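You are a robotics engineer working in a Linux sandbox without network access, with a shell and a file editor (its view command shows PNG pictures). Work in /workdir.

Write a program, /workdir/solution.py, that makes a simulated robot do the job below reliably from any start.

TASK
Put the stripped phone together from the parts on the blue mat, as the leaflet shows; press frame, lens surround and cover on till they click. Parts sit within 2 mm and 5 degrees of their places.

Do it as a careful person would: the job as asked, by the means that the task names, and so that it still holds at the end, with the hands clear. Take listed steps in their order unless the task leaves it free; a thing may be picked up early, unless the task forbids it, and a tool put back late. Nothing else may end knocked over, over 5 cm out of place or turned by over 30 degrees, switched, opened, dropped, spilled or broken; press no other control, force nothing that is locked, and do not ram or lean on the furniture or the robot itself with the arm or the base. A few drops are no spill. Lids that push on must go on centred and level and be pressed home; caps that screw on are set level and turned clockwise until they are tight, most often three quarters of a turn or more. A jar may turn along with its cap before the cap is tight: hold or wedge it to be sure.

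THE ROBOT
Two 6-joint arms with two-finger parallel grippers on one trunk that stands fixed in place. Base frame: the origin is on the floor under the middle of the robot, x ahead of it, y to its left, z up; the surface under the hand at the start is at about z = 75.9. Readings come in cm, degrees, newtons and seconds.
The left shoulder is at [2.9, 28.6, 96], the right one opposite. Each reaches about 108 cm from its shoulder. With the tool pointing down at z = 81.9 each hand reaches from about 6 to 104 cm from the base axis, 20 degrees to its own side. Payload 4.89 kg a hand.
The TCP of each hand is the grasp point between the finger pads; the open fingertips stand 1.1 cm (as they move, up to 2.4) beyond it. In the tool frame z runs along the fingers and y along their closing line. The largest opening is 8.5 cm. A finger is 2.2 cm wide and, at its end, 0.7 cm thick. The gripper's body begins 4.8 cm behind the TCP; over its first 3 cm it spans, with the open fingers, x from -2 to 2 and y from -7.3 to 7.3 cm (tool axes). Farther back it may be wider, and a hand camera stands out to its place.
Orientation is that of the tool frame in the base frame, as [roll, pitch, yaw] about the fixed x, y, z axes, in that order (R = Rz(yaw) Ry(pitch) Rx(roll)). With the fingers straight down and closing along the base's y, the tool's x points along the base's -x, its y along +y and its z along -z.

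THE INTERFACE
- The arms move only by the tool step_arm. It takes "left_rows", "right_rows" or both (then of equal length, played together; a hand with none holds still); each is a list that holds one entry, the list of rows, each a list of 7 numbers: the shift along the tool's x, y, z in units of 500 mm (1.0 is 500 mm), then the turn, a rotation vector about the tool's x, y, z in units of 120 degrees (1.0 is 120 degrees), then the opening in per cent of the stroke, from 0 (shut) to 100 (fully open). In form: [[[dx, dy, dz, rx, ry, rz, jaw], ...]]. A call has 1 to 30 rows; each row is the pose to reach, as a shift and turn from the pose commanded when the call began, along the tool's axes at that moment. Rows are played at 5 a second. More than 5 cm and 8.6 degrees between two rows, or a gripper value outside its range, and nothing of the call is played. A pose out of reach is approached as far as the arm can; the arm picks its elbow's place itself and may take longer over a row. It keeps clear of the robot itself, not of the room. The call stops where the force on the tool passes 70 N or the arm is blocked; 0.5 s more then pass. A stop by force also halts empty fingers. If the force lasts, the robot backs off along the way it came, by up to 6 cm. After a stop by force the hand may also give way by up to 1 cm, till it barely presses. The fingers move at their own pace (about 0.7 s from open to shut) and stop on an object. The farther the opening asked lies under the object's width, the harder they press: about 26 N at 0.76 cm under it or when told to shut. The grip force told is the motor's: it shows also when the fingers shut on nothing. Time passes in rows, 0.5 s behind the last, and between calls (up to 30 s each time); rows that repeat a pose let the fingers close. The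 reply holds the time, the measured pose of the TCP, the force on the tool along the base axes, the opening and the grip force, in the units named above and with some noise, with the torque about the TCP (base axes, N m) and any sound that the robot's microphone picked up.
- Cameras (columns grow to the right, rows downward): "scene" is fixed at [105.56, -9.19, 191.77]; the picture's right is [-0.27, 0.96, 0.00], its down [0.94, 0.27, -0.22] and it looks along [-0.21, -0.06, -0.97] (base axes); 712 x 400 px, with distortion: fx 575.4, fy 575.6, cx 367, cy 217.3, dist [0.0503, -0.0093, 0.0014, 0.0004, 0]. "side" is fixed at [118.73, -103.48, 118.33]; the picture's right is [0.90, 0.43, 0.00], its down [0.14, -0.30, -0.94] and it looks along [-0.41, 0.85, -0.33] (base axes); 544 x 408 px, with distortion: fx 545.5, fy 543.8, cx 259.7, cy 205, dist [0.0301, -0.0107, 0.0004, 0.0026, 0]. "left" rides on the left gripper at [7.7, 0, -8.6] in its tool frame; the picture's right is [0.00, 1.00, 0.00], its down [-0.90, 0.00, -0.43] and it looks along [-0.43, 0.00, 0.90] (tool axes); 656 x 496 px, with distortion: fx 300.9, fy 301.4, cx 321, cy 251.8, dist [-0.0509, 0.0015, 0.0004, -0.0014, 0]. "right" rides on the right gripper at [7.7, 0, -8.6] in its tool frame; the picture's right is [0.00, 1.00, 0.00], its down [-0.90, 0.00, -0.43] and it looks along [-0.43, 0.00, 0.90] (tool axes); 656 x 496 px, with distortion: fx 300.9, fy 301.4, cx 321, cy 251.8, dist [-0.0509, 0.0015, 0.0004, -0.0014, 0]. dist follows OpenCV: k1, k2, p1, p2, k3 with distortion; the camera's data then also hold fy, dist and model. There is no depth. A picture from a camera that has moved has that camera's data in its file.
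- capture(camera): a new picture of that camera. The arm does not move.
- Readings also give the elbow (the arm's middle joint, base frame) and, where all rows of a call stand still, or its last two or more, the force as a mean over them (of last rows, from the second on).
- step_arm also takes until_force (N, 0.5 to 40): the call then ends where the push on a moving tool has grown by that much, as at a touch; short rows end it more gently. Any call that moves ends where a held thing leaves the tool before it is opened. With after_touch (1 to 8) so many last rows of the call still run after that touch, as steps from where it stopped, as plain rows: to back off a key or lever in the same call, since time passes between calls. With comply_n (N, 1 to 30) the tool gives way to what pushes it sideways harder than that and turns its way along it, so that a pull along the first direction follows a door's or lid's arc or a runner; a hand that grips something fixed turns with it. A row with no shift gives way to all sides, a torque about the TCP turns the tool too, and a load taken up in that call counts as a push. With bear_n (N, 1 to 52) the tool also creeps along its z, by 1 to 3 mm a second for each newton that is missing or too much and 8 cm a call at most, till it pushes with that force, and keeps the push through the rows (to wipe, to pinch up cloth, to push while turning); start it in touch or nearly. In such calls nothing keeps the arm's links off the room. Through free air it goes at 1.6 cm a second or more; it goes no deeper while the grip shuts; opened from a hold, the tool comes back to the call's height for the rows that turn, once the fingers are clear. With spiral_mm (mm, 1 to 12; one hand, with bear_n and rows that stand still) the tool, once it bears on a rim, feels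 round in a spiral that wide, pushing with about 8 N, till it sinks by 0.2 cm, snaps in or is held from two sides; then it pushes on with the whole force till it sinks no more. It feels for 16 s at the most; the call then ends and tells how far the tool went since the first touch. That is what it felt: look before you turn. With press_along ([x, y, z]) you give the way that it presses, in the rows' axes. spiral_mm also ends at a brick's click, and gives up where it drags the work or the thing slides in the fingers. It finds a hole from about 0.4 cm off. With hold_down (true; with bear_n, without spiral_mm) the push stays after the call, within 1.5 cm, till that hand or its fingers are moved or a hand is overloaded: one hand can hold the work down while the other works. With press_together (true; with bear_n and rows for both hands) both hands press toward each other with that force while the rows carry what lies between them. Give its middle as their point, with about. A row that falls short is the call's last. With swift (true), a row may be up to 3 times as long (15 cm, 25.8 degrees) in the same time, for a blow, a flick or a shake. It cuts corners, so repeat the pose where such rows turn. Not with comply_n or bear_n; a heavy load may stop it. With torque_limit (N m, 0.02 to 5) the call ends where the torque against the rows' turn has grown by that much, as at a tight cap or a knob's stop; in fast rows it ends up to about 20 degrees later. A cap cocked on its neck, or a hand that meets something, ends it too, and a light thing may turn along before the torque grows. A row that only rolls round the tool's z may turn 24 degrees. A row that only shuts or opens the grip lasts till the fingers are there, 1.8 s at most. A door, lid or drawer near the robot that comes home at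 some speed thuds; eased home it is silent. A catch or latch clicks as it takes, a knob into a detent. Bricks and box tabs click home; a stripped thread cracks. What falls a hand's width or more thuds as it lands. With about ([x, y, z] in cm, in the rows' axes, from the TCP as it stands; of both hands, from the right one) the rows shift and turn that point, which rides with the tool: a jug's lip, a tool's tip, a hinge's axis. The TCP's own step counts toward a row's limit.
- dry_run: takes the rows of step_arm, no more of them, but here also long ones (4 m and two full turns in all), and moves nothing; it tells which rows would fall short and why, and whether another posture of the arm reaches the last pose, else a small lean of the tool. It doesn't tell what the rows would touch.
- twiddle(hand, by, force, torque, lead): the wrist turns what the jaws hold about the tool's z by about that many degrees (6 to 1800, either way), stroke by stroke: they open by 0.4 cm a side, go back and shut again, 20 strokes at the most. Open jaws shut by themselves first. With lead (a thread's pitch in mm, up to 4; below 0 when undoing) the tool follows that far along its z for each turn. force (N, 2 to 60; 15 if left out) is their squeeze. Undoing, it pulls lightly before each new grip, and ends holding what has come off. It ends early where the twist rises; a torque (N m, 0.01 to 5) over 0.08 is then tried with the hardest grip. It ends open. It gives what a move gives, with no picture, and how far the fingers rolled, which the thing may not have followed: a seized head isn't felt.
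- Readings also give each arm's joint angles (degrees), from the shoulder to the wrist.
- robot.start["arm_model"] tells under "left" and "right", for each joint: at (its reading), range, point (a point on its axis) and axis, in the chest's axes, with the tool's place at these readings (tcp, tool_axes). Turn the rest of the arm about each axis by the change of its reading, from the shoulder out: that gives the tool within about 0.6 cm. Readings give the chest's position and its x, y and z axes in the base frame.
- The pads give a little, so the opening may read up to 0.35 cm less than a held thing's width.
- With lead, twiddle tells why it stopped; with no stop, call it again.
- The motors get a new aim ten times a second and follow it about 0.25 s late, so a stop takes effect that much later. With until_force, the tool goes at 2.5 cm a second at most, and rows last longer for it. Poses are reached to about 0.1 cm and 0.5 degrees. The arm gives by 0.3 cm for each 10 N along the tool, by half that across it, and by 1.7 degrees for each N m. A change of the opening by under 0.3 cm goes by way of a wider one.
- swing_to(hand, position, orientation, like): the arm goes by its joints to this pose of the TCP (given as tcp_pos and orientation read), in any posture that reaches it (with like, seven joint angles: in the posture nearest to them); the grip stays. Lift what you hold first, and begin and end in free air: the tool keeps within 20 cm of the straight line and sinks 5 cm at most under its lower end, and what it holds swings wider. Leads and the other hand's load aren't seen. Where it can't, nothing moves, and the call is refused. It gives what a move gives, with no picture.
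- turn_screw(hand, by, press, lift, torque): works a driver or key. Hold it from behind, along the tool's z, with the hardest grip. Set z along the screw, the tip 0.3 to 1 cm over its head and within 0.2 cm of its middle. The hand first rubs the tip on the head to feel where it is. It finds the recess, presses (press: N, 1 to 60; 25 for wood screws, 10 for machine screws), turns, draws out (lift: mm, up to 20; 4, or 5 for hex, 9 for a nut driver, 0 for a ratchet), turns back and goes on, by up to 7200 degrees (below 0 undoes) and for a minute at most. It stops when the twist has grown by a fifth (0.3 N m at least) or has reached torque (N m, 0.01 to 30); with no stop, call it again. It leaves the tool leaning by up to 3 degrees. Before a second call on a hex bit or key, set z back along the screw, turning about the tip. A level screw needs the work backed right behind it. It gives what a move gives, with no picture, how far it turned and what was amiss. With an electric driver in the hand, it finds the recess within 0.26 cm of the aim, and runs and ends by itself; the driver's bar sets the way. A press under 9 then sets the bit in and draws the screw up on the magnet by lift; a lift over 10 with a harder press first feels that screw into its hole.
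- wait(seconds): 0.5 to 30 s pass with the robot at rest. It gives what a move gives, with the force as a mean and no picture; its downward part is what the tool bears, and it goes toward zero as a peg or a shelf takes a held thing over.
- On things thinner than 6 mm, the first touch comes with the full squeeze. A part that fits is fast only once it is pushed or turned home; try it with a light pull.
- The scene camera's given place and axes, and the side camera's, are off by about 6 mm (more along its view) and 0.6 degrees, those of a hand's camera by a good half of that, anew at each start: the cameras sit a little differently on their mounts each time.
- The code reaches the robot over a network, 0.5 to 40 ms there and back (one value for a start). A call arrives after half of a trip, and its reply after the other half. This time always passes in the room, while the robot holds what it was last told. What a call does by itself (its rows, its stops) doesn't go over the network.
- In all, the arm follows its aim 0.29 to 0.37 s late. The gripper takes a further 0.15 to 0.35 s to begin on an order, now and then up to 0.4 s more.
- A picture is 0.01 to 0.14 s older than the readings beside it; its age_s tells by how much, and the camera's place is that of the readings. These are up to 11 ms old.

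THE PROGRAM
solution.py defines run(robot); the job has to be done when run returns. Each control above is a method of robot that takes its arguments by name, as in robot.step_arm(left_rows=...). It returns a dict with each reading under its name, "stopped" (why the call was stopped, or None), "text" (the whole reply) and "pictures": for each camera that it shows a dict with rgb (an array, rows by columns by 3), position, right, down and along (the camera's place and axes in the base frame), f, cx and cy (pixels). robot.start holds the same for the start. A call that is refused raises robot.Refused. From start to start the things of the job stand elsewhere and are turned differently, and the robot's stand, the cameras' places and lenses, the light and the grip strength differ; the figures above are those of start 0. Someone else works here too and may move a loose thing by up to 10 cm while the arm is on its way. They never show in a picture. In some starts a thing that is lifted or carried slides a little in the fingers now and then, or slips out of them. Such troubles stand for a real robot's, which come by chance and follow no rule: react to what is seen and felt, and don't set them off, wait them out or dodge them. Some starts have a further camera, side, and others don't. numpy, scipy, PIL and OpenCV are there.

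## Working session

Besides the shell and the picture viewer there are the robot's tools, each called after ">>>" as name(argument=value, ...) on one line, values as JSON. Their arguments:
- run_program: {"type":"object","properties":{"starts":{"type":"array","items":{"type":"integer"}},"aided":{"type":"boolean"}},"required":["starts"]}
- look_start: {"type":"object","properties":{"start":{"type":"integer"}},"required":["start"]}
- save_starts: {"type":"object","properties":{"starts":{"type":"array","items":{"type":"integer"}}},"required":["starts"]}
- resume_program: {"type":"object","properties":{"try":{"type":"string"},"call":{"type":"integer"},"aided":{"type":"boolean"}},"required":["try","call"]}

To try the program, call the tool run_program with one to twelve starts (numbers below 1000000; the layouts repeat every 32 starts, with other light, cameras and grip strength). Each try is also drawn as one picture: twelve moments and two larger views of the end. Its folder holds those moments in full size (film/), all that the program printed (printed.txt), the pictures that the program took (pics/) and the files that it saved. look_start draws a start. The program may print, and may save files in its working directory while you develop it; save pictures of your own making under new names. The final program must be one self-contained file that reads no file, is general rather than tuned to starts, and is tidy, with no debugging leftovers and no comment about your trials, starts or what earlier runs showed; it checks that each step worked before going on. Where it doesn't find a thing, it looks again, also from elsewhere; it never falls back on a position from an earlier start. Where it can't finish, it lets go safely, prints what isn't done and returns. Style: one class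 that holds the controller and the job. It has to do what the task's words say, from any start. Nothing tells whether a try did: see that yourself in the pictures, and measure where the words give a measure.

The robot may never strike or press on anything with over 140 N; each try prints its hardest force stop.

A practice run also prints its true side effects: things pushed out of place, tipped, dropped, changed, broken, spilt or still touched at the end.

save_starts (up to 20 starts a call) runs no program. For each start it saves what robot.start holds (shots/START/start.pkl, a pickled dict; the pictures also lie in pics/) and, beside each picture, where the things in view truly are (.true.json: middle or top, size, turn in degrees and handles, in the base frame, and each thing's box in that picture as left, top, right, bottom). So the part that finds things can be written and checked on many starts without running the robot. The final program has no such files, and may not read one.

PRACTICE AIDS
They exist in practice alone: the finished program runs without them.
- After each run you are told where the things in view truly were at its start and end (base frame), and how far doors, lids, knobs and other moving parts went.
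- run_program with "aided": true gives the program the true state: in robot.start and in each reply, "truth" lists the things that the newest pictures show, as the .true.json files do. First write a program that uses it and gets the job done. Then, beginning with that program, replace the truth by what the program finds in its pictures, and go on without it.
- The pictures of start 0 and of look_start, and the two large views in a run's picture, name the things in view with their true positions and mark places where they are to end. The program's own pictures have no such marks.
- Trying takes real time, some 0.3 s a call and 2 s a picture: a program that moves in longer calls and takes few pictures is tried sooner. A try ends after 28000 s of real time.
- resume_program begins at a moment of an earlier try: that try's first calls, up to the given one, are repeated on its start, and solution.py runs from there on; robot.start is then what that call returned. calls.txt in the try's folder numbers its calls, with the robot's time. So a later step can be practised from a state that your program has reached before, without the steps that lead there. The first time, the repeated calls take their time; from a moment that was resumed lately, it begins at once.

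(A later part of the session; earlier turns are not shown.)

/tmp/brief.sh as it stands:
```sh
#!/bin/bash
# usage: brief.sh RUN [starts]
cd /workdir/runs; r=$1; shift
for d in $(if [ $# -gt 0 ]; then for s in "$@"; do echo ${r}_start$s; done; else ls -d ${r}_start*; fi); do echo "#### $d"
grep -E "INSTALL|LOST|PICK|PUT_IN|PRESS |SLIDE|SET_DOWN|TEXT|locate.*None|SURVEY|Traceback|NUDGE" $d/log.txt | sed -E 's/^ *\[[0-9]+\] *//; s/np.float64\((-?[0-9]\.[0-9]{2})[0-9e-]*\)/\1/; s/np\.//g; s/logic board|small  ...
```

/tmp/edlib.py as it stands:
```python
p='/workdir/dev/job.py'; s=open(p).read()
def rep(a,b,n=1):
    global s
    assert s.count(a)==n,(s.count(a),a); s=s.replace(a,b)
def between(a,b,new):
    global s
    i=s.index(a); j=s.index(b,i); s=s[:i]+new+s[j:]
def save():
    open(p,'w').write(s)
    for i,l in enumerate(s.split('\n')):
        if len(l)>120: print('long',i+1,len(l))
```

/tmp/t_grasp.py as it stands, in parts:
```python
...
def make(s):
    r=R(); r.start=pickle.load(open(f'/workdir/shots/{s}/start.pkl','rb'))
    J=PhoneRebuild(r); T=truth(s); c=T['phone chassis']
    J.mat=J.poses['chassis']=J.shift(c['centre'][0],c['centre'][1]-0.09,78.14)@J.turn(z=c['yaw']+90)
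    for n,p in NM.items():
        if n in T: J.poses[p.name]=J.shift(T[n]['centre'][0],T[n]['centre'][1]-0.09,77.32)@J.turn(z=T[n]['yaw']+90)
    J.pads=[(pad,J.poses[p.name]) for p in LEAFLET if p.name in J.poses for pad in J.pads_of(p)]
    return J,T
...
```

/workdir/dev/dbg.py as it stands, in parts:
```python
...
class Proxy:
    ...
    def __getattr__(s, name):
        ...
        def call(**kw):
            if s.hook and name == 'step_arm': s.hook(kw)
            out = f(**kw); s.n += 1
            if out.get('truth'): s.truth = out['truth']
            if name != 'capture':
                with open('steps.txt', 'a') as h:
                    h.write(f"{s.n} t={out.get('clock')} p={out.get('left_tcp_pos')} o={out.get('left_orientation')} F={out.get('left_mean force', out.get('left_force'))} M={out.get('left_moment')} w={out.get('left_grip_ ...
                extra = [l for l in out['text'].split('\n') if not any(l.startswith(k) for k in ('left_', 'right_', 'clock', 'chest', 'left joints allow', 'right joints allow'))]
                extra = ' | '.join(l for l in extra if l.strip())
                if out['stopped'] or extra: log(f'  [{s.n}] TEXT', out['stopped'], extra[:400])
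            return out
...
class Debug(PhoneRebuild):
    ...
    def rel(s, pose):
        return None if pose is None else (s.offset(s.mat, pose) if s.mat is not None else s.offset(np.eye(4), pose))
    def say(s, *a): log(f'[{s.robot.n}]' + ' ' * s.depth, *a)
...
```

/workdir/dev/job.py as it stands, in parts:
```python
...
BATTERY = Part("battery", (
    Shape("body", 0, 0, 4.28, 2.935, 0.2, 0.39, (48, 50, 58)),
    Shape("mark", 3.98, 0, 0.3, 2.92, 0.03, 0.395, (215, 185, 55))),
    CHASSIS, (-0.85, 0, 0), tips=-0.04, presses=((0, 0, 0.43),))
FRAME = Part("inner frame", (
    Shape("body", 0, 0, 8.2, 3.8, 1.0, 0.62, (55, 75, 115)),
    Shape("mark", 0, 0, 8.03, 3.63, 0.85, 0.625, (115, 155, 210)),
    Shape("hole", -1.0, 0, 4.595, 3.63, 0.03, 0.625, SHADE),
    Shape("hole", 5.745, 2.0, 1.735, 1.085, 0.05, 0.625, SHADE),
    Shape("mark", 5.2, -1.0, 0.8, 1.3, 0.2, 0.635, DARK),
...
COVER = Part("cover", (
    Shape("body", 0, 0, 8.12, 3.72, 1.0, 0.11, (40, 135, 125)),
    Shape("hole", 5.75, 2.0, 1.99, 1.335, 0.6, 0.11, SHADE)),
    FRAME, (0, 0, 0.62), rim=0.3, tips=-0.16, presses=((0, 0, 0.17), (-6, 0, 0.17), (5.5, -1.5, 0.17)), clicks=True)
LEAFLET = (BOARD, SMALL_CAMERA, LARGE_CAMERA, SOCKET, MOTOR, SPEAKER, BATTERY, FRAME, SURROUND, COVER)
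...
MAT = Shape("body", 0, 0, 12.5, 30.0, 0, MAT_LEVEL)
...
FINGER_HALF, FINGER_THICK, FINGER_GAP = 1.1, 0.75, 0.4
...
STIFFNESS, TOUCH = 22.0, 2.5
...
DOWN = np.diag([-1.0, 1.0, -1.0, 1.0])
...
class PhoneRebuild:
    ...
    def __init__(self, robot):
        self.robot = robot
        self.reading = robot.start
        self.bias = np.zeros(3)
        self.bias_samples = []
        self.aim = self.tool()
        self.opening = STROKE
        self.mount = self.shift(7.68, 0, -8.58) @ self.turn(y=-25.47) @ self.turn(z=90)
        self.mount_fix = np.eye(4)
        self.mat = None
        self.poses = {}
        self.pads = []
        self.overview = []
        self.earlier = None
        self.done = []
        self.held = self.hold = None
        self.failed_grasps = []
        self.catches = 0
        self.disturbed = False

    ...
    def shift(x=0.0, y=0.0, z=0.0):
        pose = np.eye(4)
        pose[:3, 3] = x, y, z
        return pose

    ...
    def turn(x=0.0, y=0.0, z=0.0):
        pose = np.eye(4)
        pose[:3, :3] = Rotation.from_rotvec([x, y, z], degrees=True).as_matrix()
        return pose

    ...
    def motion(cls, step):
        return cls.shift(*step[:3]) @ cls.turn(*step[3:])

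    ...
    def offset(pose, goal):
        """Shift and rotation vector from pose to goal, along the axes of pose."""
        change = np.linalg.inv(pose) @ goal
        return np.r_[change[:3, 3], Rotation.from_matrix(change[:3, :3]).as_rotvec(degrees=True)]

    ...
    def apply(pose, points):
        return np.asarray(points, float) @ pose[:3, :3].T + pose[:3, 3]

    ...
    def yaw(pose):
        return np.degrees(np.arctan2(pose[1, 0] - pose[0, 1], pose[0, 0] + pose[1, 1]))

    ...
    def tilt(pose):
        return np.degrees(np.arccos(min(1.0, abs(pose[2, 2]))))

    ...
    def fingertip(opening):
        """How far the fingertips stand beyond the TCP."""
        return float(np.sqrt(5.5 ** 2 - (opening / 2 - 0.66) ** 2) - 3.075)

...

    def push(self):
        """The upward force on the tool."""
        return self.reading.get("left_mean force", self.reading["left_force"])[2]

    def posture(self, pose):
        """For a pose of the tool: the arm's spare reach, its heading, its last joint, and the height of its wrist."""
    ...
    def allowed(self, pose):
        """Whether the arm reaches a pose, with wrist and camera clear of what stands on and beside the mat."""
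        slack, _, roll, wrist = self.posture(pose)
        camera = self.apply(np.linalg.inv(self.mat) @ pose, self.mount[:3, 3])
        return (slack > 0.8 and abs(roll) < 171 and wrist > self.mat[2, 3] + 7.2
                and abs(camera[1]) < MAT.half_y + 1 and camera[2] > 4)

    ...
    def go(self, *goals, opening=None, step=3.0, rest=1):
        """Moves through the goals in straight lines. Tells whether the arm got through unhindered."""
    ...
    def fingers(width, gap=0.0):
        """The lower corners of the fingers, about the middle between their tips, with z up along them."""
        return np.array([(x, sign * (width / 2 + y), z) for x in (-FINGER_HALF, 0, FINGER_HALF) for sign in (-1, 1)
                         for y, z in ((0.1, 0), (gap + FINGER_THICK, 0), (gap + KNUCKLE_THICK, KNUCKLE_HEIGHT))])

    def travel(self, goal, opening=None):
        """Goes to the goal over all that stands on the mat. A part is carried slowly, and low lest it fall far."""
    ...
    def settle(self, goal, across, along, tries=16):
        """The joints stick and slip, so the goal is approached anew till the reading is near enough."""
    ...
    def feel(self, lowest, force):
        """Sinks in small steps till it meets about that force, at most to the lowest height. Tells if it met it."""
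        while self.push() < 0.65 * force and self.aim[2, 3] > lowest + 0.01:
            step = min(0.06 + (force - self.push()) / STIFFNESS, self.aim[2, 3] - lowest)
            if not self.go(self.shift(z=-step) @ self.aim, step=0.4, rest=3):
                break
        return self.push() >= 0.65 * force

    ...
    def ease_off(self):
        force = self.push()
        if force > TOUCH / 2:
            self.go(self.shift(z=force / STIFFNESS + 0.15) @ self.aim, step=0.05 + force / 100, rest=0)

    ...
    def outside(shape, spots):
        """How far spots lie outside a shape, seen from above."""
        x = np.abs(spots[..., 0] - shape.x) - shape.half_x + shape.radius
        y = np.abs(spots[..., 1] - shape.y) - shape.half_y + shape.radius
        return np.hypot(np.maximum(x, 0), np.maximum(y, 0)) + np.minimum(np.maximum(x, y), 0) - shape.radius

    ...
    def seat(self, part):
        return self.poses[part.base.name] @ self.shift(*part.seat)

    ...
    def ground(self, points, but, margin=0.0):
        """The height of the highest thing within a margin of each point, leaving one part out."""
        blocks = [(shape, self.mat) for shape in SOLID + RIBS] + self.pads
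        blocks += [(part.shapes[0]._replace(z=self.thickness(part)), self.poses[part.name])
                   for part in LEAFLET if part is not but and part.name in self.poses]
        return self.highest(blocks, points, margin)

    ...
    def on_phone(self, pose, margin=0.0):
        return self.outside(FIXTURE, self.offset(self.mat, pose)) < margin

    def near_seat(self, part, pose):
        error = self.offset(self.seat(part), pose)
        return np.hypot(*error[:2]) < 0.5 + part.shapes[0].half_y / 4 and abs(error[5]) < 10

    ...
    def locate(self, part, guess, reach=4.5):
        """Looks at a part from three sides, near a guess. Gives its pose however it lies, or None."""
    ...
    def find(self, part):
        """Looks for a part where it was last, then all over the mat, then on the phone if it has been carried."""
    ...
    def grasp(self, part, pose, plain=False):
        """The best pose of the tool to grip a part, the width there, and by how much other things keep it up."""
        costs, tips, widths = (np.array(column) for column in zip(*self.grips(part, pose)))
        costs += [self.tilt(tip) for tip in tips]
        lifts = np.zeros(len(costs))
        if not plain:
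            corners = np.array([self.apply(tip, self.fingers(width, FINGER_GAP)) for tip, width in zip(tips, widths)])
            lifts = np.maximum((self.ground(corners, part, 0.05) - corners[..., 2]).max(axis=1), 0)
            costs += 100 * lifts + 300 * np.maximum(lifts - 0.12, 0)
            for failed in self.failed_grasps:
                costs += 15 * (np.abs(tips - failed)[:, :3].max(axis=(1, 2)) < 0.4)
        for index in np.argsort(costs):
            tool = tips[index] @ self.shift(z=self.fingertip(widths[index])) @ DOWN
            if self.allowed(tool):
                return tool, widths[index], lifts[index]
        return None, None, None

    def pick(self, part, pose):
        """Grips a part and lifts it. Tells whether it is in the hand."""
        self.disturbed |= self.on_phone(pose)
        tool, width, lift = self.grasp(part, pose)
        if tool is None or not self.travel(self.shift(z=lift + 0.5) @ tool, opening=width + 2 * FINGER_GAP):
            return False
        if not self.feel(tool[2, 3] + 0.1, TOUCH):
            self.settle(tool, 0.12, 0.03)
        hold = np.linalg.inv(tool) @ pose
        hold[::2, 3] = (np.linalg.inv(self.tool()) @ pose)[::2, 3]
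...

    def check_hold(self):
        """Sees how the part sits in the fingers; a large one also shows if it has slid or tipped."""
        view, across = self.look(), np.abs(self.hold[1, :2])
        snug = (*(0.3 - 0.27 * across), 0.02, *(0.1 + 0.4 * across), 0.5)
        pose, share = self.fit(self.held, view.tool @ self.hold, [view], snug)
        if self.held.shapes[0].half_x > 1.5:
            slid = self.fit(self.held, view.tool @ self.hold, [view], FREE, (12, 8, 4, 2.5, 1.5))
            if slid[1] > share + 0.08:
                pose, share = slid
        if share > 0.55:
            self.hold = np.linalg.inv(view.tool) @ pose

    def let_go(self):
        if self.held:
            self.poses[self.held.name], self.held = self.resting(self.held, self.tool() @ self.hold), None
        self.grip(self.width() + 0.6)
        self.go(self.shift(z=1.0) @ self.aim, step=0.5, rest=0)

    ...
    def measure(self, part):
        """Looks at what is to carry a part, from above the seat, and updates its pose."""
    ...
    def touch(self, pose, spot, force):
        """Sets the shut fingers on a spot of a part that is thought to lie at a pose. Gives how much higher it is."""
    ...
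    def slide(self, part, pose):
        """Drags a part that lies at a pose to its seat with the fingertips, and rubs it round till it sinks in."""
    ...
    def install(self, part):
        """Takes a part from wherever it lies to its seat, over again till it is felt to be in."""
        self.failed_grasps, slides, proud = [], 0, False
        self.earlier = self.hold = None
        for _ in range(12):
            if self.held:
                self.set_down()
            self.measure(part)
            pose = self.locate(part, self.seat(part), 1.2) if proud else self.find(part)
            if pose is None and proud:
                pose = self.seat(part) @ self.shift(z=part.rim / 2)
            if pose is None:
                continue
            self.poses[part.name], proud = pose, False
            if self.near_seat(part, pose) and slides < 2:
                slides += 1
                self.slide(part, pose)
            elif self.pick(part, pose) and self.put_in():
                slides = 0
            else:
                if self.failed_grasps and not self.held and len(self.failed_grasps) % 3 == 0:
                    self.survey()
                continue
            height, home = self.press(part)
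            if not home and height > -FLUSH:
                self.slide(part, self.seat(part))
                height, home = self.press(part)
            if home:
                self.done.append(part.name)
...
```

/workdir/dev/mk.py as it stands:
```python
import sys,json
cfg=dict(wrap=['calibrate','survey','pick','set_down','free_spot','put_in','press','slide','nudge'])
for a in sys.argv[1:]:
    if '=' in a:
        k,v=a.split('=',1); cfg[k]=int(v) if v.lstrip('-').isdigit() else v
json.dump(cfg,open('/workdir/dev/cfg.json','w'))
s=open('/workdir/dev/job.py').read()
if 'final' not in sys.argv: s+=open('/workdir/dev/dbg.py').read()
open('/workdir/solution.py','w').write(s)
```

```bash
cd /workdir/runs/022_start38; cut -c1-200 log.txt | grep -v "search\|refine"; cut -c1-200 steps.txt | head -30
```

```text
[278] feel(3.5) False x5 tips=-1.149 at [-1.63  -7.577] [0.05, 0.18, 0.13] catches 0
[279] drag [-1.642 -7.947  1.117] [0.02, -0.2, 0.27] [-0.03, 0.04, 0.0]
[280] drag [-1.723 -8.237  0.977] [0.03, 0.08, 0.15] [-0.01, -0.01, 0.02]
[281] drag [-1.834 -8.686  0.877] [0.17, -0.11, -0.08] [-0.03, 0.01, 0.03]
[282] drag [-1.845 -8.996  0.797] [0.42, 2.3, 2.3] [0.08, 0.05, 0.02]
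[283] drag [-1.916 -9.236  0.777] [0.77, 5.92, 4.64] [0.06, -0.01, 0.02]
[284] drag [-1.916 -9.256  0.787] [1.53, 14.12, 5.26] [0.16, 0.01, 0.02]
[285] drag [-1.957 -9.576  0.877] [0.28, 16.14, 5.23] [0.21, 0.02, -0.05]
[286] drag [ -2.14  -10.375   1.007] [0.63, 6.13, 4.89] [0.08, 0.01, -0.07]
[287] drag [ -2.161 -10.455   1.007] [1.74, 13.12, 4.84] [0.26, -0.04, -0.03]
[288] drag [ -2.232 -10.765   1.017] [0.75, 14.26, 3.54] [0.26, 0.04, -0.07]
[289] drag [ -2.323 -11.224   1.037] [1.15, 14.0, 3.6] [0.26, -0.02, -0.03]
[290] drag [ -2.395 -11.554   1.027] [1.55, 14.16, 4.05] [0.27, -0.02, -0.04]
[291] drag [ -2.476 -11.834   1.037] [0.89, 15.2, 4.68] [0.31, 0.01, -0.03]
[295] fitw chassis v295 share=0.36 [-0.143  0.178  0.    -0.    -0.    -0.307] moved [-0.207  0.182  0.    -0.    -0.    -0.409]
[297] locate battery -> None None
272 t=620.3 p=[76.86, 17.03, 82.35] o=[179.9, -0.5, -179.3] F=[-0.3, -0.1, -0.6] M=[0.04, 0.01, -0.01] w=6.27 g=0.0 from=[76.85 17.02 81.34] rows=2
273 t=623.5 p=[76.26, 11.29, 80.32] o=[-179.9, 0.2, -179.8] F=[0.04, 0.15, -0.15] M=[-0.02, 0.01, -0.04] w=0.01 g=18.9 from=[76.85 17.02 82.34] rows=7
274 t=625.0 p=[76.26, 11.28, 80.04] o=[-179.9, 0.2, -179.8] F=[-0.06, -0.17, 0.12] M=[-0.02, -0.03, -0.01] w=0.01 g=18.8 from=[76.24 11.4  80.23] rows=4
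275 t=626.4 p=[76.22, 11.39, 79.85] o=[-179.9, 0.2, -179.8] F=[0.19, 0.18, -0.03] M=[0.0, -0.01, 0.0] w=0.01 g=18.9 from=[76.24 11.4  80.01] rows=4
276 t=627.8 p=[76.21, 11.38, 79.54] o=[-179.9, 0.2, -179.8] F=[0.0, -0.28, -0.06] M=[-0.01, -0.01, 0.0] w=0.01 g=18.1 from=[76.24 11.4  79.79] rows=4
277 t=629.3 p=[76.21, 11.39, 79.34] o=[-179.9, 0.2, -179.8] F=[0.15, -0.21, 0.12] M=[0.03, 0.0, 0.0] w=0.01 g=18.8 from=[76.24 11.4  79.57] rows=4
278 t=630.7 p=[76.21, 11.39, 79.34] o=[-179.9, 0.2, -179.8] F=[0.05, 0.18, 0.13] M=[-0.02, -0.02, 0.02] w=0.01 g=18.2 from=[76.24 11.4  79.35] rows=4
279 t=632.1 p=[76.2, 11.02, 79.22] o=[-179.9, 0.2, -179.8] F=[0.02, -0.2, 0.27] M=[-0.03, 0.04, 0.0] w=0.01 g=18.6 from=[76.24 11.4  79.33] rows=4
280 t=633.5 p=[76.12, 10.73, 79.08] o=[-179.9, 0.2, -179.8] F=[0.03, 0.08, 0.15] M=[-0.01, -0.01, 0.02] w=0.01 g=18.6 from=[76.17 11.02 79.17] rows=4
281 t=635.0 p=[76.01, 10.28, 78.98] o=[-179.9, 0.2, -179.8] F=[0.17, -0.11, -0.08] M=[-0.03, 0.01, 0.03] w=0.01 g=18.4 from=[76.11 10.64 79.03] rows=4
282 t=636.4 p=[76.0, 9.97, 78.9] o=[-180.0, 0.2, -179.9] F=[0.42, 2.3, 2.3] M=[0.08, 0.05, 0.02] w=0.01 g=12.7 from=[76.04 10.27 78.87] rows=4
283 t=637.8 p=[75.93, 9.73, 78.88] o=[179.9, 0.3, -179.8] F=[0.77, 5.92, 4.64] M=[0.06, -0.01, 0.02] w=0.01 g=13.6 from=[75.97  9.89 78.71] rows=4
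284 t=639.2 p=[75.93, 9.71, 78.89] o=[179.5, 0.3, -179.7] F=[1.53, 14.12, 5.26] M=[0.16, 0.01, 0.02] w=0.01 g=18.5 from=[75.9   9.51 78.66] rows=4
285 t=640.7 p=[75.89, 9.39, 78.98] o=[179.4, 0.2, -179.8] F=[0.28, 16.14, 5.23] M=[0.21, 0.02, -0.05] w=0.01 g=18.7 from=[75.83  9.13 78.71] rows=4
286 t=642.1 p=[75.71, 8.59, 79.11] o=[179.9, 0.2, -179.8] F=[0.63, 6.13, 4.89] M=[0.08, 0.01, -0.07] w=0.01 g=18.2 from=[75.77  8.76 78.79] rows=4
287 t=643.5 p=[75.69, 8.51, 79.11] o=[179.4, 0.3, -179.8] F=[1.74, 13.12, 4.84] M=[0.26, -0.04, -0.03] w=0.01 g=18.6 from=[75.7   8.38 78.87] rows=4
288 t=645.0 p=[75.62, 8.2, 79.12] o=[179.3, 0.2, -179.8] F=[0.75, 14.26, 3.54] M=[0.26, 0.04, -0.07] w=0.01 g=18.1 from=[75.63  8.   78.93] rows=4
289 t=646.4 p=[75.53, 7.74, 79.14] o=[179.3, 0.2, -179.8] F=[1.15, 14.0, 3.6] M=[0.26, -0.02, -0.03] w=0.01 g=18.4 from=[75.56  7.63 78.99] rows=4
290 t=647.8 p=[75.46, 7.41, 79.13] o=[179.3, 0.2, -179.8] F=[1.55, 14.16, 4.05] M=[0.27, -0.02, -0.04] w=0.01 g=18.5 from=[75.49  7.25 78.99] rows=4
291 t=649.3 p=[75.38, 7.13, 79.14] o=[179.2, 0.2, -179.7] F=[0.89, 15.2, 4.68] M=[0.31, 0.01, -0.03] w=0.01 g=18.5 from=[75.43  6.87 79.  ] rows=4
292 t=650.7 p=[75.32, 6.83, 79.23] o=[179.5, 0.2, -179.8] F=[0.9, 6.6, -2.3] M=[0.18, -0.08, 0.01] w=0.01 g=18.4 from=[75.36  6.49 79.02] rows=4
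293 t=651.5 p=[75.25, 6.48, 82.32] o=[-179.9, 0.2, -179.8] F=[-0.3, 0.0, -0.3] M=[0.01, 0.01, -0.02] w=0.01 g=18.5 from=[75.36  6.49 79.38] rows=1
294 t=654.8 p=[78.44, 18.98, 82.89] o=[-179.9, 0.2, -179.8] F=[-0.04, 0.14, 0.01] M=[0.03, -0.03, 0.02] w=8.52 g=0.0 from=[75.36  6.49 82.23] rows=9
296 t=661.1 p=[76.18, 7.34, 86.28] o=[179.8, 0.1, 90.3] F=[-0.06, -0.13, 0.29] M=[0.02, 0.04, 0.0] w=0.0 g=16.7 from=[78.53 18.97 82.9 ] rows=16
```

View /workdir/runs/022_start38/film.png

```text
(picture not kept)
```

```bash
cd /workdir; cat > dev/exp_drag.py <<'E'
part = BATTERY
J.earlier = (None, [])
J.measure(part)
def drop(x, y, z, yaw=0):
    pose = J.find(part); J.poses[part.name] = pose
    assert J.pick(part, pose)
    tool = J.mat @ J.shift(x, y, z) @ J.turn(z=yaw) @ np.linalg.inv(J.hold)
    J.travel(J.shift(z=0.3) @ tool); J.settle(tool, 0.05, 0.1)
    J.let_go()
    pose = J.find(part); J.poses[part.name] = pose
    return pose
def drag(pose, spot, way, force):
    h = J.touch(pose, spot, force)
    J.say('touch', h, J.push())
    way = J.mat[:3, :3] @ np.array([*way, 0])
    n = int(np.linalg.norm(way) / 0.4) + 1
    for i in range(n):
        J.go(J.shift(*(way / n)[:2], (J.push() - force) / STIFFNESS) @ J.aim, step=0.25, rest=2)
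        J.say('drag', J.rel(J.tool())[:3], J.reading.get('left_mean force'), J.reading['left_moment'])
        if np.hypot(*J.reading['left_mean force'][:2]) > 8: break
    J.ease_off()
    pose = J.locate(part, J.shift(*way / 2) @ pose); J.poses[part.name] = pose
    return pose
pose = drop(-1.6, -7.7, 0.3)
pose = drag(pose, part.presses[0], (-0.9, -4.8), 3.5)
if J.tilt(pose) > 3:
    pose = drag(pose, (0, -2.2, 0.4), (0, -3), 3.5)
E
python3 dev/mk.py resume=/workdir/runs/021_start38/state_6.pkl exp=/workdir/dev/exp_drag.py
```

```text
(no output)
```

>>> resume_program(try="021_start38", call=271, aided=true)

```text
start 38: the program ran to its end; ended at 631 s after 74 calls; force stops 0; side effects: none; picture: runs/023_start38/film.png
truly, at the start (base frame, cm): logic board middle [85.6, 6.0, 77.5], turned -90.0 degrees; large camera middle [86.3, -1.8, 77.5], turned -90.0 degrees; small camera middle [86.3, -6.8, 77.5], turned -90.0 degrees; socket board middle [80.3, -1.8, 77.5], turned -90.0 degrees; phone loudspeaker middle [80.3, -7.3, 77.5], turned -90.0 degrees; vibration motor middle [73.3, -7.3, 77.5], turned -90.0 degrees; phone battery middle [75.3, 6.5, 77.5], turned -90.0 degrees; inner frame middle [77.8, 31.8, 77.6], turned -90.0 degrees; lens surround middle [73.3, -1.8, 77.5], turned -90.0 degrees; teal phone cover middle [79.6, 43.3, 77.4], turned -90.0 degrees; phone rebuild leaflet middle [69.2, -36.1, 89.2], turned -104.0 degrees; glue remover switch middle [92.8, -16.7, 78.7], slid to 0.0 (shut 0.0, open 0.6); phone chassis middle [77.8, 19.0, 78.2], turned -90.0 degrees; electric glue remover middle [93.3, -17.2, 77.2], turned -38.0 degrees; blue repair mat middle [77.8, 19.0, 77.1], turned -90.0 degrees; opened phone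 middle [96.1, -30.2, 76.6], turned -9.0 degrees
truly, at the end (base frame, cm): logic board middle [83.6, 18.9, 78.3], turned -90.0 degrees; large camera middle [84.5, 20.9, 78.4], turned -90.0 degrees; small camera middle [82.8, 20.9, 78.4], turned -90.0 degrees; socket board middle [71.3, 18.5, 78.3], turned -90.0 degrees; phone loudspeaker middle [71.3, 21.2, 78.3], turned -89.0 degrees; vibration motor middle [71.8, 16.2, 78.3], turned -89.0 degrees; phone battery middle [76.2, 11.3, 77.1], turned -90.0 degrees; inner frame middle [77.8, 31.8, 77.6], turned -90.0 degrees; lens surround middle [73.3, -1.8, 77.5], turned -90.0 degrees; teal phone cover middle [79.6, 43.3, 77.4], turned -90.0 degrees; phone chassis middle [77.9, 18.9, 78.2], turned -90.0 degrees; blue repair mat middle [77.8, 19.0, 77.1], turned -90.0 degrees; phone rebuild leaflet middle [69.2, -36.1, 89.2], turned -104.0 degrees; solder reel middle [102.2, 25.0, 77.1], turned -90.0 degrees; screw tray middle [97.5, 35.0, 76.6], turned -86.0 degrees; glue remover switch middle [92.8, -16.7, 78.7], slid to 0.0 (shut 0.0, open 0.6)
truly, parts that move: glue remover switch slides from 0 (shut) to 6 (open) mm: 0 at the start, 0 to 0 on the way, 0 at the end; screwdriver swivel turns from 0 (shut) to 360 (open) degrees: 0 at the start, 0 to 0 on the way, 0 at the end; glue remover rod turns from 0 (shut) to 360 (open) degrees: 0 at the start, 0 to 0 on the way, 0 at the end
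calls 345 clock 630.9 catches 0 real 131s
```

```bash
cd /workdir/runs/023_start38; cut -c1-200 log.txt | grep -v "search\|refine"
```

```text
[274] fitw chassis v274 share=1.00 [ 0.085 -0.043  0.     0.    -0.     0.051] moved [ 0.021 -0.04   0.     0.    -0.    -0.051]
[280]  accept 0.90 [ -2.548 -12.495  -0.82   -0.     -0.     -0.073]
[280] locate battery -> [ -2.548 -12.495  -0.82   -0.     -0.     -0.073] [75.267  6.468 77.285]
[280]  grasp (array([ 0.   ,  0.   ,  1.892, -0.   , -0.   ,  0.   ]), 5.87, 0.0)
[284]  feel(2.5) False x3 tips=-0.578 at [ -2.436 -12.451] [0.26, -0.12, 0.19] catches 0
[285]  settle x1 err [ 0.022 -0.026 -0.02 ] [ 0.     0.2   -0.167] F=0.1
[286]  grip 5.22 -> 5.95 g=22.5 F=[-0.08, 0.12, 0.0] tips=-0.852
[288]     TRUTH phone battery ([75.4, 6.5, 78.4], -90.0, 1, [78.2, 78.7])
[288]  fit battery v288 n=1 share=1.17 [ -2.456 -12.447   0.115   0.112   0.229   0.273] moved [ 0.008  0.003  0.006 -0.007  0.048  0.096]
[288]  fit battery v288 n=1 share=0.87 [ -2.527 -12.475   0.177   3.731  -0.018   0.098] moved [-0.064 -0.025  0.068  3.611 -0.204 -0.073]
[288]  hold [-0.008  0.003 -1.866 -0.007  0.048  0.096]
[288] PICK battery -> True
[291] settle x2 err [-0.021  0.018 -0.094] [-0.093  0.248 -0.191] F=-0.4
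[292] grip 6.55 -> 6.63 g=0.1 F=[-0.14, 0.1, -0.09] tips=0.340
[296]     TRUTH phone battery ([76.2, 11.3, 77.1], -89.0, 8, [76.5, 77.8])
[300]  accept 0.65 [-1.628 -7.631 -1.11  -8.746  1.086  0.293]
[300] locate battery -> [-1.628 -7.631 -1.11  -8.746  1.086  0.293] [76.169 11.334 76.994]
[304] feel(3.5) True x3 tips=-0.754 at [-1.604 -7.517] [-0.26, -0.05, 2.56] catches 0
[304] touch -0.06861459634548339 2.56
[305] drag [-1.595 -7.687  1.661] [-0.51, 4.16, 5.5] [0.08, 0.03, -0.04]
[306] drag [-1.706 -8.106  1.721] [0.38, 4.24, 5.42] [0.09, 0.04, -0.04]
[307] drag [-1.808 -8.526  1.781] [0.41, 2.87, 4.14] [0.05, 0.03, 0.01]
[308] drag [-1.899 -8.956  1.851] [-0.72, 3.12, 4.44] [0.06, 0.03, -0.02]
[309] drag [-1.951 -9.276  1.881] [-0.11, 4.61, 5.66] [0.09, 0.0, 0.0]
[310] drag [-2.082 -9.665  1.941] [0.22, 3.24, 4.41] [0.09, 0.03, -0.02]
[311] drag [ -2.124 -10.105   2.001] [-0.27, 2.5, 3.48] [0.01, 0.0, -0.03]
[312] drag [ -2.165 -10.515   1.981] [0.31, 2.49, 4.58] [0.03, -0.02, -0.06]
[313] drag [ -2.236 -10.845   2.031] [1.23, 1.77, 2.72] [0.08, -0.01, -0.04]
[314] drag [ -2.358 -11.224   1.821] [0.0, -0.02, 0.01] [0.01, 0.02, -0.05]
[315] drag [ -2.459 -11.694   1.631] [0.27, -0.2, -0.02] [-0.02, 0.0, 0.02]
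[316] drag [ -2.42  -11.964   1.601] [0.18, 2.06, 2.35] [0.04, -0.01, 0.03]
[317] drag [ -2.501 -12.274   1.601] [0.27, 2.42, 3.0] [0.06, 0.0, -0.05]
[325]  accept 0.59 [-1.638 -7.712 -1.119 -7.872  1.102  0.376]
[325] locate battery -> [-1.638 -7.712 -1.119 -7.872  1.102  0.376] [76.16  11.254 76.985]
[329] feel(3.5) True x3 tips=-0.410 at [-1.622 -9.827] [-1.39, 0.66, 3.72] catches 0
[329] touch 0.012066592200781656 3.72
[330] drag [ -1.583 -10.057   1.995] [-1.15, 3.75, 6.48] [0.07, 0.03, 0.0]
[331] drag [ -1.625 -10.577   1.995] [0.18, 1.1, 2.66] [-0.02, -0.06, -0.01]
[332] drag [ -1.556 -10.897   2.015] [-0.8, 2.44, 4.04] [0.09, -0.01, 0.05]
[333] drag [ -1.617 -11.277   1.835] [-0.02, -0.13, -0.04] [-0.02, -0.01, -0.05]
[334] drag [ -1.649 -11.667   1.725] [-0.08, -0.15, -0.12] [-0.02, -0.02, -0.02]
[335] drag [ -1.69  -12.057   1.605] [-1.04, 0.97, 1.54] [0.01, -0.03, 0.05]
[336] drag [ -1.571 -12.407   1.585] [-0.49, 1.57, 2.14] [0.09, -0.03, 0.02]
[337] drag [ -1.593 -12.717   1.595] [-0.76, 3.85, 4.41] [0.12, -0.02, 0.02]
[341]     TRUTH logic board ([83.6, 18.9, 78.3], -90.0, 0, [78.1, 78.5])
[341]     TRUTH phone battery ([76.2, 11.3, 77.1], -90.0, 8, [76.5, 77.8])
[345]  accept 0.67 [-1.622 -7.757 -1.187 -7.929  0.091  0.324]
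[345] locate battery -> [-1.622 -7.757 -1.187 -7.929  0.091  0.324] [76.176 11.209 76.917]
```

```bash
cd /workdir; cp dev/job.py dev/job_v4.py; python3 - <<'E'
exec(open('/tmp/edlib.py').read())
rep('''        self.failed_grasps = []
        self.catches''','''        self.failed_grasps, self.shoved = [], []
        self.catches''')
rep('''    def push(self):
        """The upward force on the tool."""
        return self.reading.get("left_mean force", self.reading["left_force"])[2]
''','''    def force(self):
        return self.reading.get("left_mean force", self.reading["left_force"])

    def push(self):
        """The upward force on the tool."""
        return self.force()[2]
''')
rep('''        return None, None, None

    def pick(self, part, pose):
        """Grips a part and lifts it. Tells whether it is in the hand."""
        self.disturbed |= self.on_phone(pose)
        tool, width, lift = self.grasp(part, pose)
        if tool is None or not self.travel(self.shift(z=lift + 0.5) @ tool, opening=width + 2 * FINGER_GAP):
            return False
        if not self.feel(tool[2, 3] + 0.1, TOUCH):
            self.settle(tool, 0.12, 0.03)
''','''        return None, None, np.inf

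    def lower_fingers(self, tool, opening, lift):
        """Sinks the fingers beside a part from a height, till they are at a pose or touch something."""
        if not self.travel(self.shift(z=lift + 0.5) @ tool, opening=opening):
            return False
        return self.feel(tool[2, 3] + 0.1, TOUCH) or self.settle(tool, 0.12, 0.03)

    def pick(self, part, pose):
        """Grips a part and lifts it. Tells whether it is in the hand."""
        tool, width, lift = self.grasp(part, pose)
        if tool is None or not self.lower_fingers(tool, width + 2 * FINGER_GAP, lift):
            return False
''')
rep('''    def check_hold(self):''','''    def shoves(self, part, pose):
        """Ways to push a part with the shut fingers, at its edge or in a large hole: cost, tool pose and stretch."""
        body = part.shapes[0]
        halves = body.half_x, body.half_y, 0
        holes = [shape for shape in part.shapes if shape.kind == "hole" and shape.half_y > 1.3]
        for way, side in zip(np.array([(1, 0, 0), (0, 1, 0), (-1, 0, 0), (0, -1, 0)]), (0, 90, 180, 270)):
            face = self.turn(z=self.yaw(pose) + side)
            front = self.apply(pose, (way + np.outer(np.linspace(-0.85, 0.85, 9), way[[1, 0, 2]])) * halves)
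            edges = [-way * halves] + [way * (hole.half_x, hole.half_y, 0) + (hole.x, hole.y, 0) for hole in holes]
            for edge in self.apply(pose, edges):
                tips = min((self.shift(*edge) @ face @ self.shift(-FINGER_THICK - FINGER_GAP) @ self.turn(z=quarter)
                            for quarter in (90, -90)), key=lambda tips: abs(self.posture(tips @ DOWN)[2]))
                lift = -0.15
                for distance in np.arange(0.5, 8.1, 0.5):
                    stretch = distance * face[:3, 0]
                    corners, moved = self.apply(tips, self.fingers(0)) + stretch, self.shift(*stretch) @ pose
                    lift = max(lift, (self.ground(corners, part, 0.1) - corners[:, 2]).max() + 0.04)
                    tool = self.shift(z=lift + self.fingertip(0)) @ tips @ DOWN
                    if (lift > 0.6 * body.z or (self.ground(front + stretch, part) > front[:, 2] + 0.15).any()
                            or self.outside(MAT, self.offset(self.mat, moved)) > -2
                            or not self.allowed(tool) or not self.allowed(self.shift(*stretch) @ tool)):
                        break
                    if distance > 1.5:
                        cramped = self.grasp(part, self.shift(*(-0.5 * face[:3, 0])) @ moved)[2]
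                        tried = sum(face[:3, 0] @ earlier > 0.8 for earlier in self.shoved)
                        yield distance + 100 * min(cramped, 0.25) + 10 * tried, tool, stretch

    def make_room(self, part, pose):
        """Pushes a part along if there is no room to grip it, or gripping fails again. Tells whether it did so."""
        failures = len(self.failed_grasps)
        if len(self.shoved) >= (failures + 3 if self.grasp(part, pose)[2] > 0.2 else failures // 4):
            return False
        _, tool, stretch = min(self.shoves(part, pose), key=lambda shove: shove[0], default=(None,) * 3)
        if tool is None:
            return False
        heading = stretch / np.linalg.norm(stretch)
        self.shoved.append(heading)
        if self.lower_fingers(tool, 0, part.shapes[0].z + 0.15):
            for _ in range(int((np.linalg.norm(stretch) + FINGER_GAP) / 0.2)):
                if np.hypot(*self.force()[:2]) > 4 or not self.go(self.shift(*(0.2 * heading)) @ self.aim, rest=2):
                    break
            self.poses[part.name] = self.shift(*((self.aim - tool)[:2, 3] - FINGER_GAP * heading[:2])) @ pose
            self.go(self.shift(*(-0.3 * heading)) @ self.aim, rest=0)
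        return True

    def check_hold(self):''')
rep('''        self.failed_grasps, slides, proud = [], 0, False
        self.earlier = self.hold = None
        for _ in range(12):''','''        self.failed_grasps, self.shoved, slides, proud = [], [], 0, False
        self.earlier = self.hold = None
        for _ in range(16):''')
rep('''            self.poses[part.name], proud = pose, False
            if self.near_seat(part, pose) and slides < 2:
                slides += 1
                self.slide(part, pose)
            elif self.pick''','''            self.poses[part.name], proud = pose, False
            self.disturbed |= self.on_phone(pose)
            if self.near_seat(part, pose) and slides < 2:
                slides += 1
                self.slide(part, pose)
            elif self.make_room(part, pose):
                continue
            elif self.pick''')
save()
E
sed -i "s/'nudge'\]/'make_room']/" dev/mk.py; sed -i 's/|NUDGE"/|MAKE_ROOM.*True"/; s/s\/SLIDE None\/S\/;/s\/SLIDE None\/S\/; s\/MAKE_ROOM True\/SHOVE\/;/; s/(-?\[0-9\]\\.\[0-9\]{2})\[0-9e-\]\*/(-?[0-9]\\.[0-9]{2})[0-9]*(e-[0-9]+)?/; s/\\)\/\\1\/; s\/np/\\)\/\\1\\2\/; s\/np/' /tmp/brief.sh; /tmp/brief.sh 021 19 | cut -c1-300; cat /tmp/t_grasp.py | head -40
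```

```text
#### 021_start19
survey |50: P I 0.00 |141: P I -6.45e-05 |208: P I -0.00 |266: P I -0.01 |332: P I -0.00 |393: P I 0.03 |466: P I 0.01 |524: P snap I -0.01 |582: P I snap 0.03 |649: P I snap 0.00 

import sys,pickle,numpy as np,time
sys.path.insert(0,'/workdir/dev')
from job import *
from kin import truth
np.set_printoptions(suppress=True, precision=2, linewidth=200)
NM={'logic board':BOARD,'large camera':LARGE_CAMERA,'small camera':SMALL_CAMERA,'socket board':SOCKET,'phone loudspeaker':SPEAKER,'vibration motor':MOTOR,'phone battery':BATTERY,'inner frame':FRAME,'lens surround':SURROUND,'teal phone cover':COVER}
class R: pass
def make(s):
    r=R(); r.start=pickle.load(open(f'/workdir/shots/{s}/start.pkl','rb'))
    J=PhoneRebuild(r); T=truth(s); c=T['phone chassis']
    J.mat=J.poses['chassis']=J.shift(c['centre'][0],c['centre'][1]-0.09,78.14)@J.turn(z=c['yaw']+90)
    for n,p in NM.items():
        if n in T: J.poses[p.name]=J.shift(T[n]['centre'][0],T[n]['centre'][1]-0.09,77.32)@J.turn(z=T[n]['yaw']+90)
    J.pads=[(pad,J.poses[p.name]) for p in LEAFLET if p.name in J.poses for pad in J.pads_of(p)]
    return J,T
if __name__=='__main__':
  for s in map(int,sys.argv[1:]):
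    J,T=make(s); print('start',s,J.mat[:3,3], J.yaw(J.mat))
    for p in LEAFLET:
        if p.name not in J.poses: print('  missing',p.name); continue
        t=time.time(); tool,w,l=J.grasp(p,J.poses[p.name])
        if tool is None: print('  ',p.name,None); continue
        J.held,J.hold=p,np.linalg.inv(tool)@J.poses[p.name]
        J.tool=lambda tool=tool: tool; st=J.seating()
        print(f'   {p.name:16s}',J.offset(J.poses[p.name],tool@DOWN),round(w,2),round(l,2),np.array(J.posture(tool)),'seat' if st is not None else ('spot',J.offset(J.mat,J.free_spot())[:3]), f'{time.time()-t:.2f}s')
        J.held=None; J.poses[p.name]=J.seat(p); J.done.append(p.name)
```

```bash
cd /workdir; python3 - <<'E'
exec(open('/tmp/edlib.py').read())
rep('''            self.disturbed |= self.on_phone(pose)
''','')
rep('''        """Sinks the fingers beside a part from a height, till they are at a pose or touch something."""
''','''        """Sinks the fingers beside a part from a height, till they are at a pose or touch something."""
        self.disturbed |= self.on_phone(tool)
''')
save()
E
cat > /tmp/t_shove.py <<'E'
import sys; sys.path.insert(0,'/tmp')
from t_grasp import *
def show(J,p,step):
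    pose=J.mat@J.motion(step); t=time.time()
    lift=J.grasp(p,pose)[2]
    sh=sorted(J.shoves(p,pose),key=lambda s:s[0]) if lift>0.2 else []
    print(p.name,np.array(step,float),f'lift {lift:.2f}',[(round(float(c),1),J.offset(J.mat,tl@J.shift(z=J.fingertip(0)))[:3],(J.mat[:3,:3].T@st)[:2]) for c,tl,st in sh[:1]],f'{time.time()-t:.1f}s')
for s in map(int,sys.argv[1:]):
    J,T=make(s); print('start',s)
    for p in LEAFLET[:6]: J.poses[p.name]=J.seat(p); J.done.append(p.name)
    for step in [(-1.6,-7.63,-1.18,-8,0,0),(-1.65,-7.46,-0.47,4,0,0),(-2,-8.5,-1.1,-10,0,0),(-2,-9.2,-1.0,-12,0,0),(-2,-9.8,-0.9,-15,0,0),(-1.5,-6.8,-0.85,16,0,0),(-1.5,-6,-0.6,20,0,0),(-1.5,-5,-0.3,26,0,0)]: show(J,BATTERY,step)
    J.poses['battery']=J.seat(BATTERY)
    for step in [(0,9.6,-.82,0,0,0),(0,9,-.82,0,0,0),(0,8.6,-.82,0,0,0),(0,8.2,-.55,-4.5,0,0),(0,7.7,-.35,-7,0,0),(0,7,-.25,-9,0,0)]: show(J,FRAME,step)
    for p in LEAFLET[7:9]: J.poses[p.name]=J.seat(p)
    for step in [(.7,9.6,-.82,0,0,0),(.7,9,-.82,0,0,0),(.7,8.6,-.82,0,0,0),(.7,8.1,-.55,-4.5,0,0),(.7,7,-.1,-10,0,0)]: show(J,COVER,step)
E
python3 /tmp/t_shove.py 6 25
```

```text
start 6
battery [-1.6  -7.63 -1.18 -8.    0.    0.  ] lift 1.93 [(7.7, array([ 3.83, -7.63, -1.33]), array([-6.5,  0. ]))] 0.5s
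battery [-1.65 -7.46 -0.47  4.    0.    0.  ] lift 0.52 [(6.5, array([ 3.78, -7.46, -0.62]), array([-6.5,  0. ]))] 0.4s
battery [ -2.   -8.5  -1.1 -10.    0.    0. ] lift 1.42 [(9.6, array([ 3.43, -8.5 , -1.25]), array([-6.,  0.]))] 0.5s
battery [ -2.   -9.2  -1.  -12.    0.    0. ] lift 0.77 [(9.9, array([ 3.43, -9.2 , -0.78]), array([-6.,  0.]))] 0.5s
battery [ -2.   -9.8  -0.9 -15.    0.    0. ] lift 0.81 [(11.3, array([-7.43, -9.8 , -0.78]), array([2., 0.]))] 0.7s
battery [-1.5  -6.8  -0.85 16.    0.    0.  ] lift 1.05 [(27.0, array([-6.93, -6.8 , -1.  ]), array([2., 0.]))] 0.1s
battery [-1.5 -6.  -0.6 20.   0.   0. ] lift 0.64 [(11.2, array([ 3.93, -6.  , -0.75]), array([-6.5,  0. ]))] 0.6s
battery [-1.5 -5.  -0.3 26.   0.   0. ] lift 0.33 [(27.0, array([-1.5 , -8.79, -1.58]), array([0., 2.]))] 0.1s
inner frame [ 0.    9.6  -0.82  0.    0.    0.  ] lift 0.53 [(2.0, array([-1.  , 12.08, -0.97]), array([0., 2.]))] 1.0s
inner frame [ 0.    9.   -0.82  0.    0.    0.  ] lift 0.53 [(2.0, array([-1.  , 11.48, -0.97]), array([0., 2.]))] 1.0s
inner frame [ 0.    8.6  -0.82  0.    0.    0.  ] lift 0.77 [(2.0, array([-1.  , 11.08, -0.97]), array([0., 2.]))] 1.5s
inner frame [ 0.    8.2  -0.55 -4.5   0.    0.  ] lift 0.41 [(2.0, array([-1.  , 10.67, -0.98]), array([0., 2.]))] 2.0s
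inner frame [ 0.    7.7  -0.35 -7.    0.    0.  ] lift 0.09 [] 0.0s
inner frame [ 0.    7.   -0.25 -9.    0.    0.  ] lift 0.00 [] 0.0s
cover [ 0.7   9.6  -0.82  0.    0.    0.  ] lift 0.75 [(2.0, array([ 6.45, 11.79, -0.78]), array([0., 2.]))] 1.9s
cover [ 0.7   9.   -0.82  0.    0.    0.  ] lift 0.75 [(2.0, array([ 6.45, 11.19, -0.78]), array([0., 2.]))] 1.6s
cover [ 0.7   8.6  -0.82  0.    0.    0.  ] lift 1.55 [(2.0, array([ 6.45, 10.79, -0.78]), array([0., 2.]))] 1.5s
cover [ 0.7   8.1  -0.55 -4.5   0.    0.  ] lift 0.89 [(2.5, array([ 6.45, 10.27, -0.78]), array([0. , 2.5]))] 1.1s
cover [  0.7   7.   -0.1 -10.    0.    0. ] lift 0.16 [] 0.0s
start 25
battery [-1.6  -7.63 -1.18 -8.    0.    0.  ] lift 1.93 [(27.0, array([-7.03, -7.63, -1.33]), array([2., 0.]))] 0.3s
battery [-1.65 -7.46 -0.47  4.    0.    0.  ] lift 0.52 [(27.0, array([-7.08, -7.46, -0.62]), array([2., 0.]))] 0.3s
battery [ -2.   -8.5  -1.1 -10.    0.    0. ] lift 1.42 [(27.0, array([-7.43, -8.5 , -1.25]), array([2., 0.]))] 0.3s
battery [ -2.   -9.2  -1.  -12.    0.    0. ] lift 0.77 [(27.0, array([-7.43, -9.2 , -0.78]), array([2., 0.]))] 0.5s
battery [ -2.   -9.8  -0.9 -15.    0.    0. ] lift 0.81 [(27.0, array([-7.43, -9.8 , -0.78]), array([2., 0.]))] 0.6s
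battery [-1.5  -6.8  -0.85 16.    0.    0.  ] lift 1.05 [(27.0, array([-6.93, -6.8 , -1.  ]), array([2., 0.]))] 0.2s
battery [-1.5 -6.  -0.6 20.   0.   0. ] lift 0.64 [(27.0, array([-6.93, -6.  , -0.75]), array([2., 0.]))] 0.7s
battery [-1.5 -5.  -0.3 26.   0.   0. ] lift 0.33 [(27.0, array([-1.5 , -8.79, -1.58]), array([0., 2.]))] 0.2s
inner frame [ 0.    9.6  -0.82  0.    0.    0.  ] lift 0.53 [(2.0, array([-1.  , 12.08, -0.97]), array([0., 2.]))] 1.8s
inner frame [ 0.    9.   -0.82  0.    0.    0.  ] lift 0.53 [(2.0, array([-1.  , 11.48, -0.97]), array([0., 2.]))] 1.7s
inner frame [ 0.    8.6  -0.82  0.    0.    0.  ] lift 0.77 [(2.0, array([-1.  , 11.08, -0.97]), array([0., 2.]))] 1.5s
inner frame [ 0.    8.2  -0.55 -4.5   0.    0.  ] lift 0.41 [(2.0, array([-1.  , 10.67, -0.98]), array([0., 2.]))] 1.6s
inner frame [ 0.    7.7  -0.35 -7.    0.    0.  ] lift 0.09 [] 0.0s
inner frame [ 0.    7.   -0.25 -9.    0.    0.  ] lift 0.00 [] 0.0s
cover [ 0.7   9.6  -0.82  0.    0.    0.  ] lift 0.75 [(2.0, array([ 6.45, 11.78, -0.78]), array([0., 2.]))] 1.5s
cover [ 0.7   9.   -0.82  0.    0.    0.  ] lift 0.75 [(2.0, array([ 6.45, 11.19, -0.78]), array([0., 2.]))] 1.0s
cover [ 0.7   8.6  -0.82  0.    0.    0.  ] lift 1.55 [(2.0, array([ 6.45, 10.78, -0.78]), array([0., 2.]))] 0.7s
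cover [ 0.7   8.1  -0.55 -4.5   0.    0.  ] lift 0.89 [(2.5, array([ 6.45, 10.27, -0.78]), array([0. , 2.5]))] 0.8s
cover [  0.7   7.   -0.1 -10.    0.    0. ] lift 0.16 [] 0.0s
```

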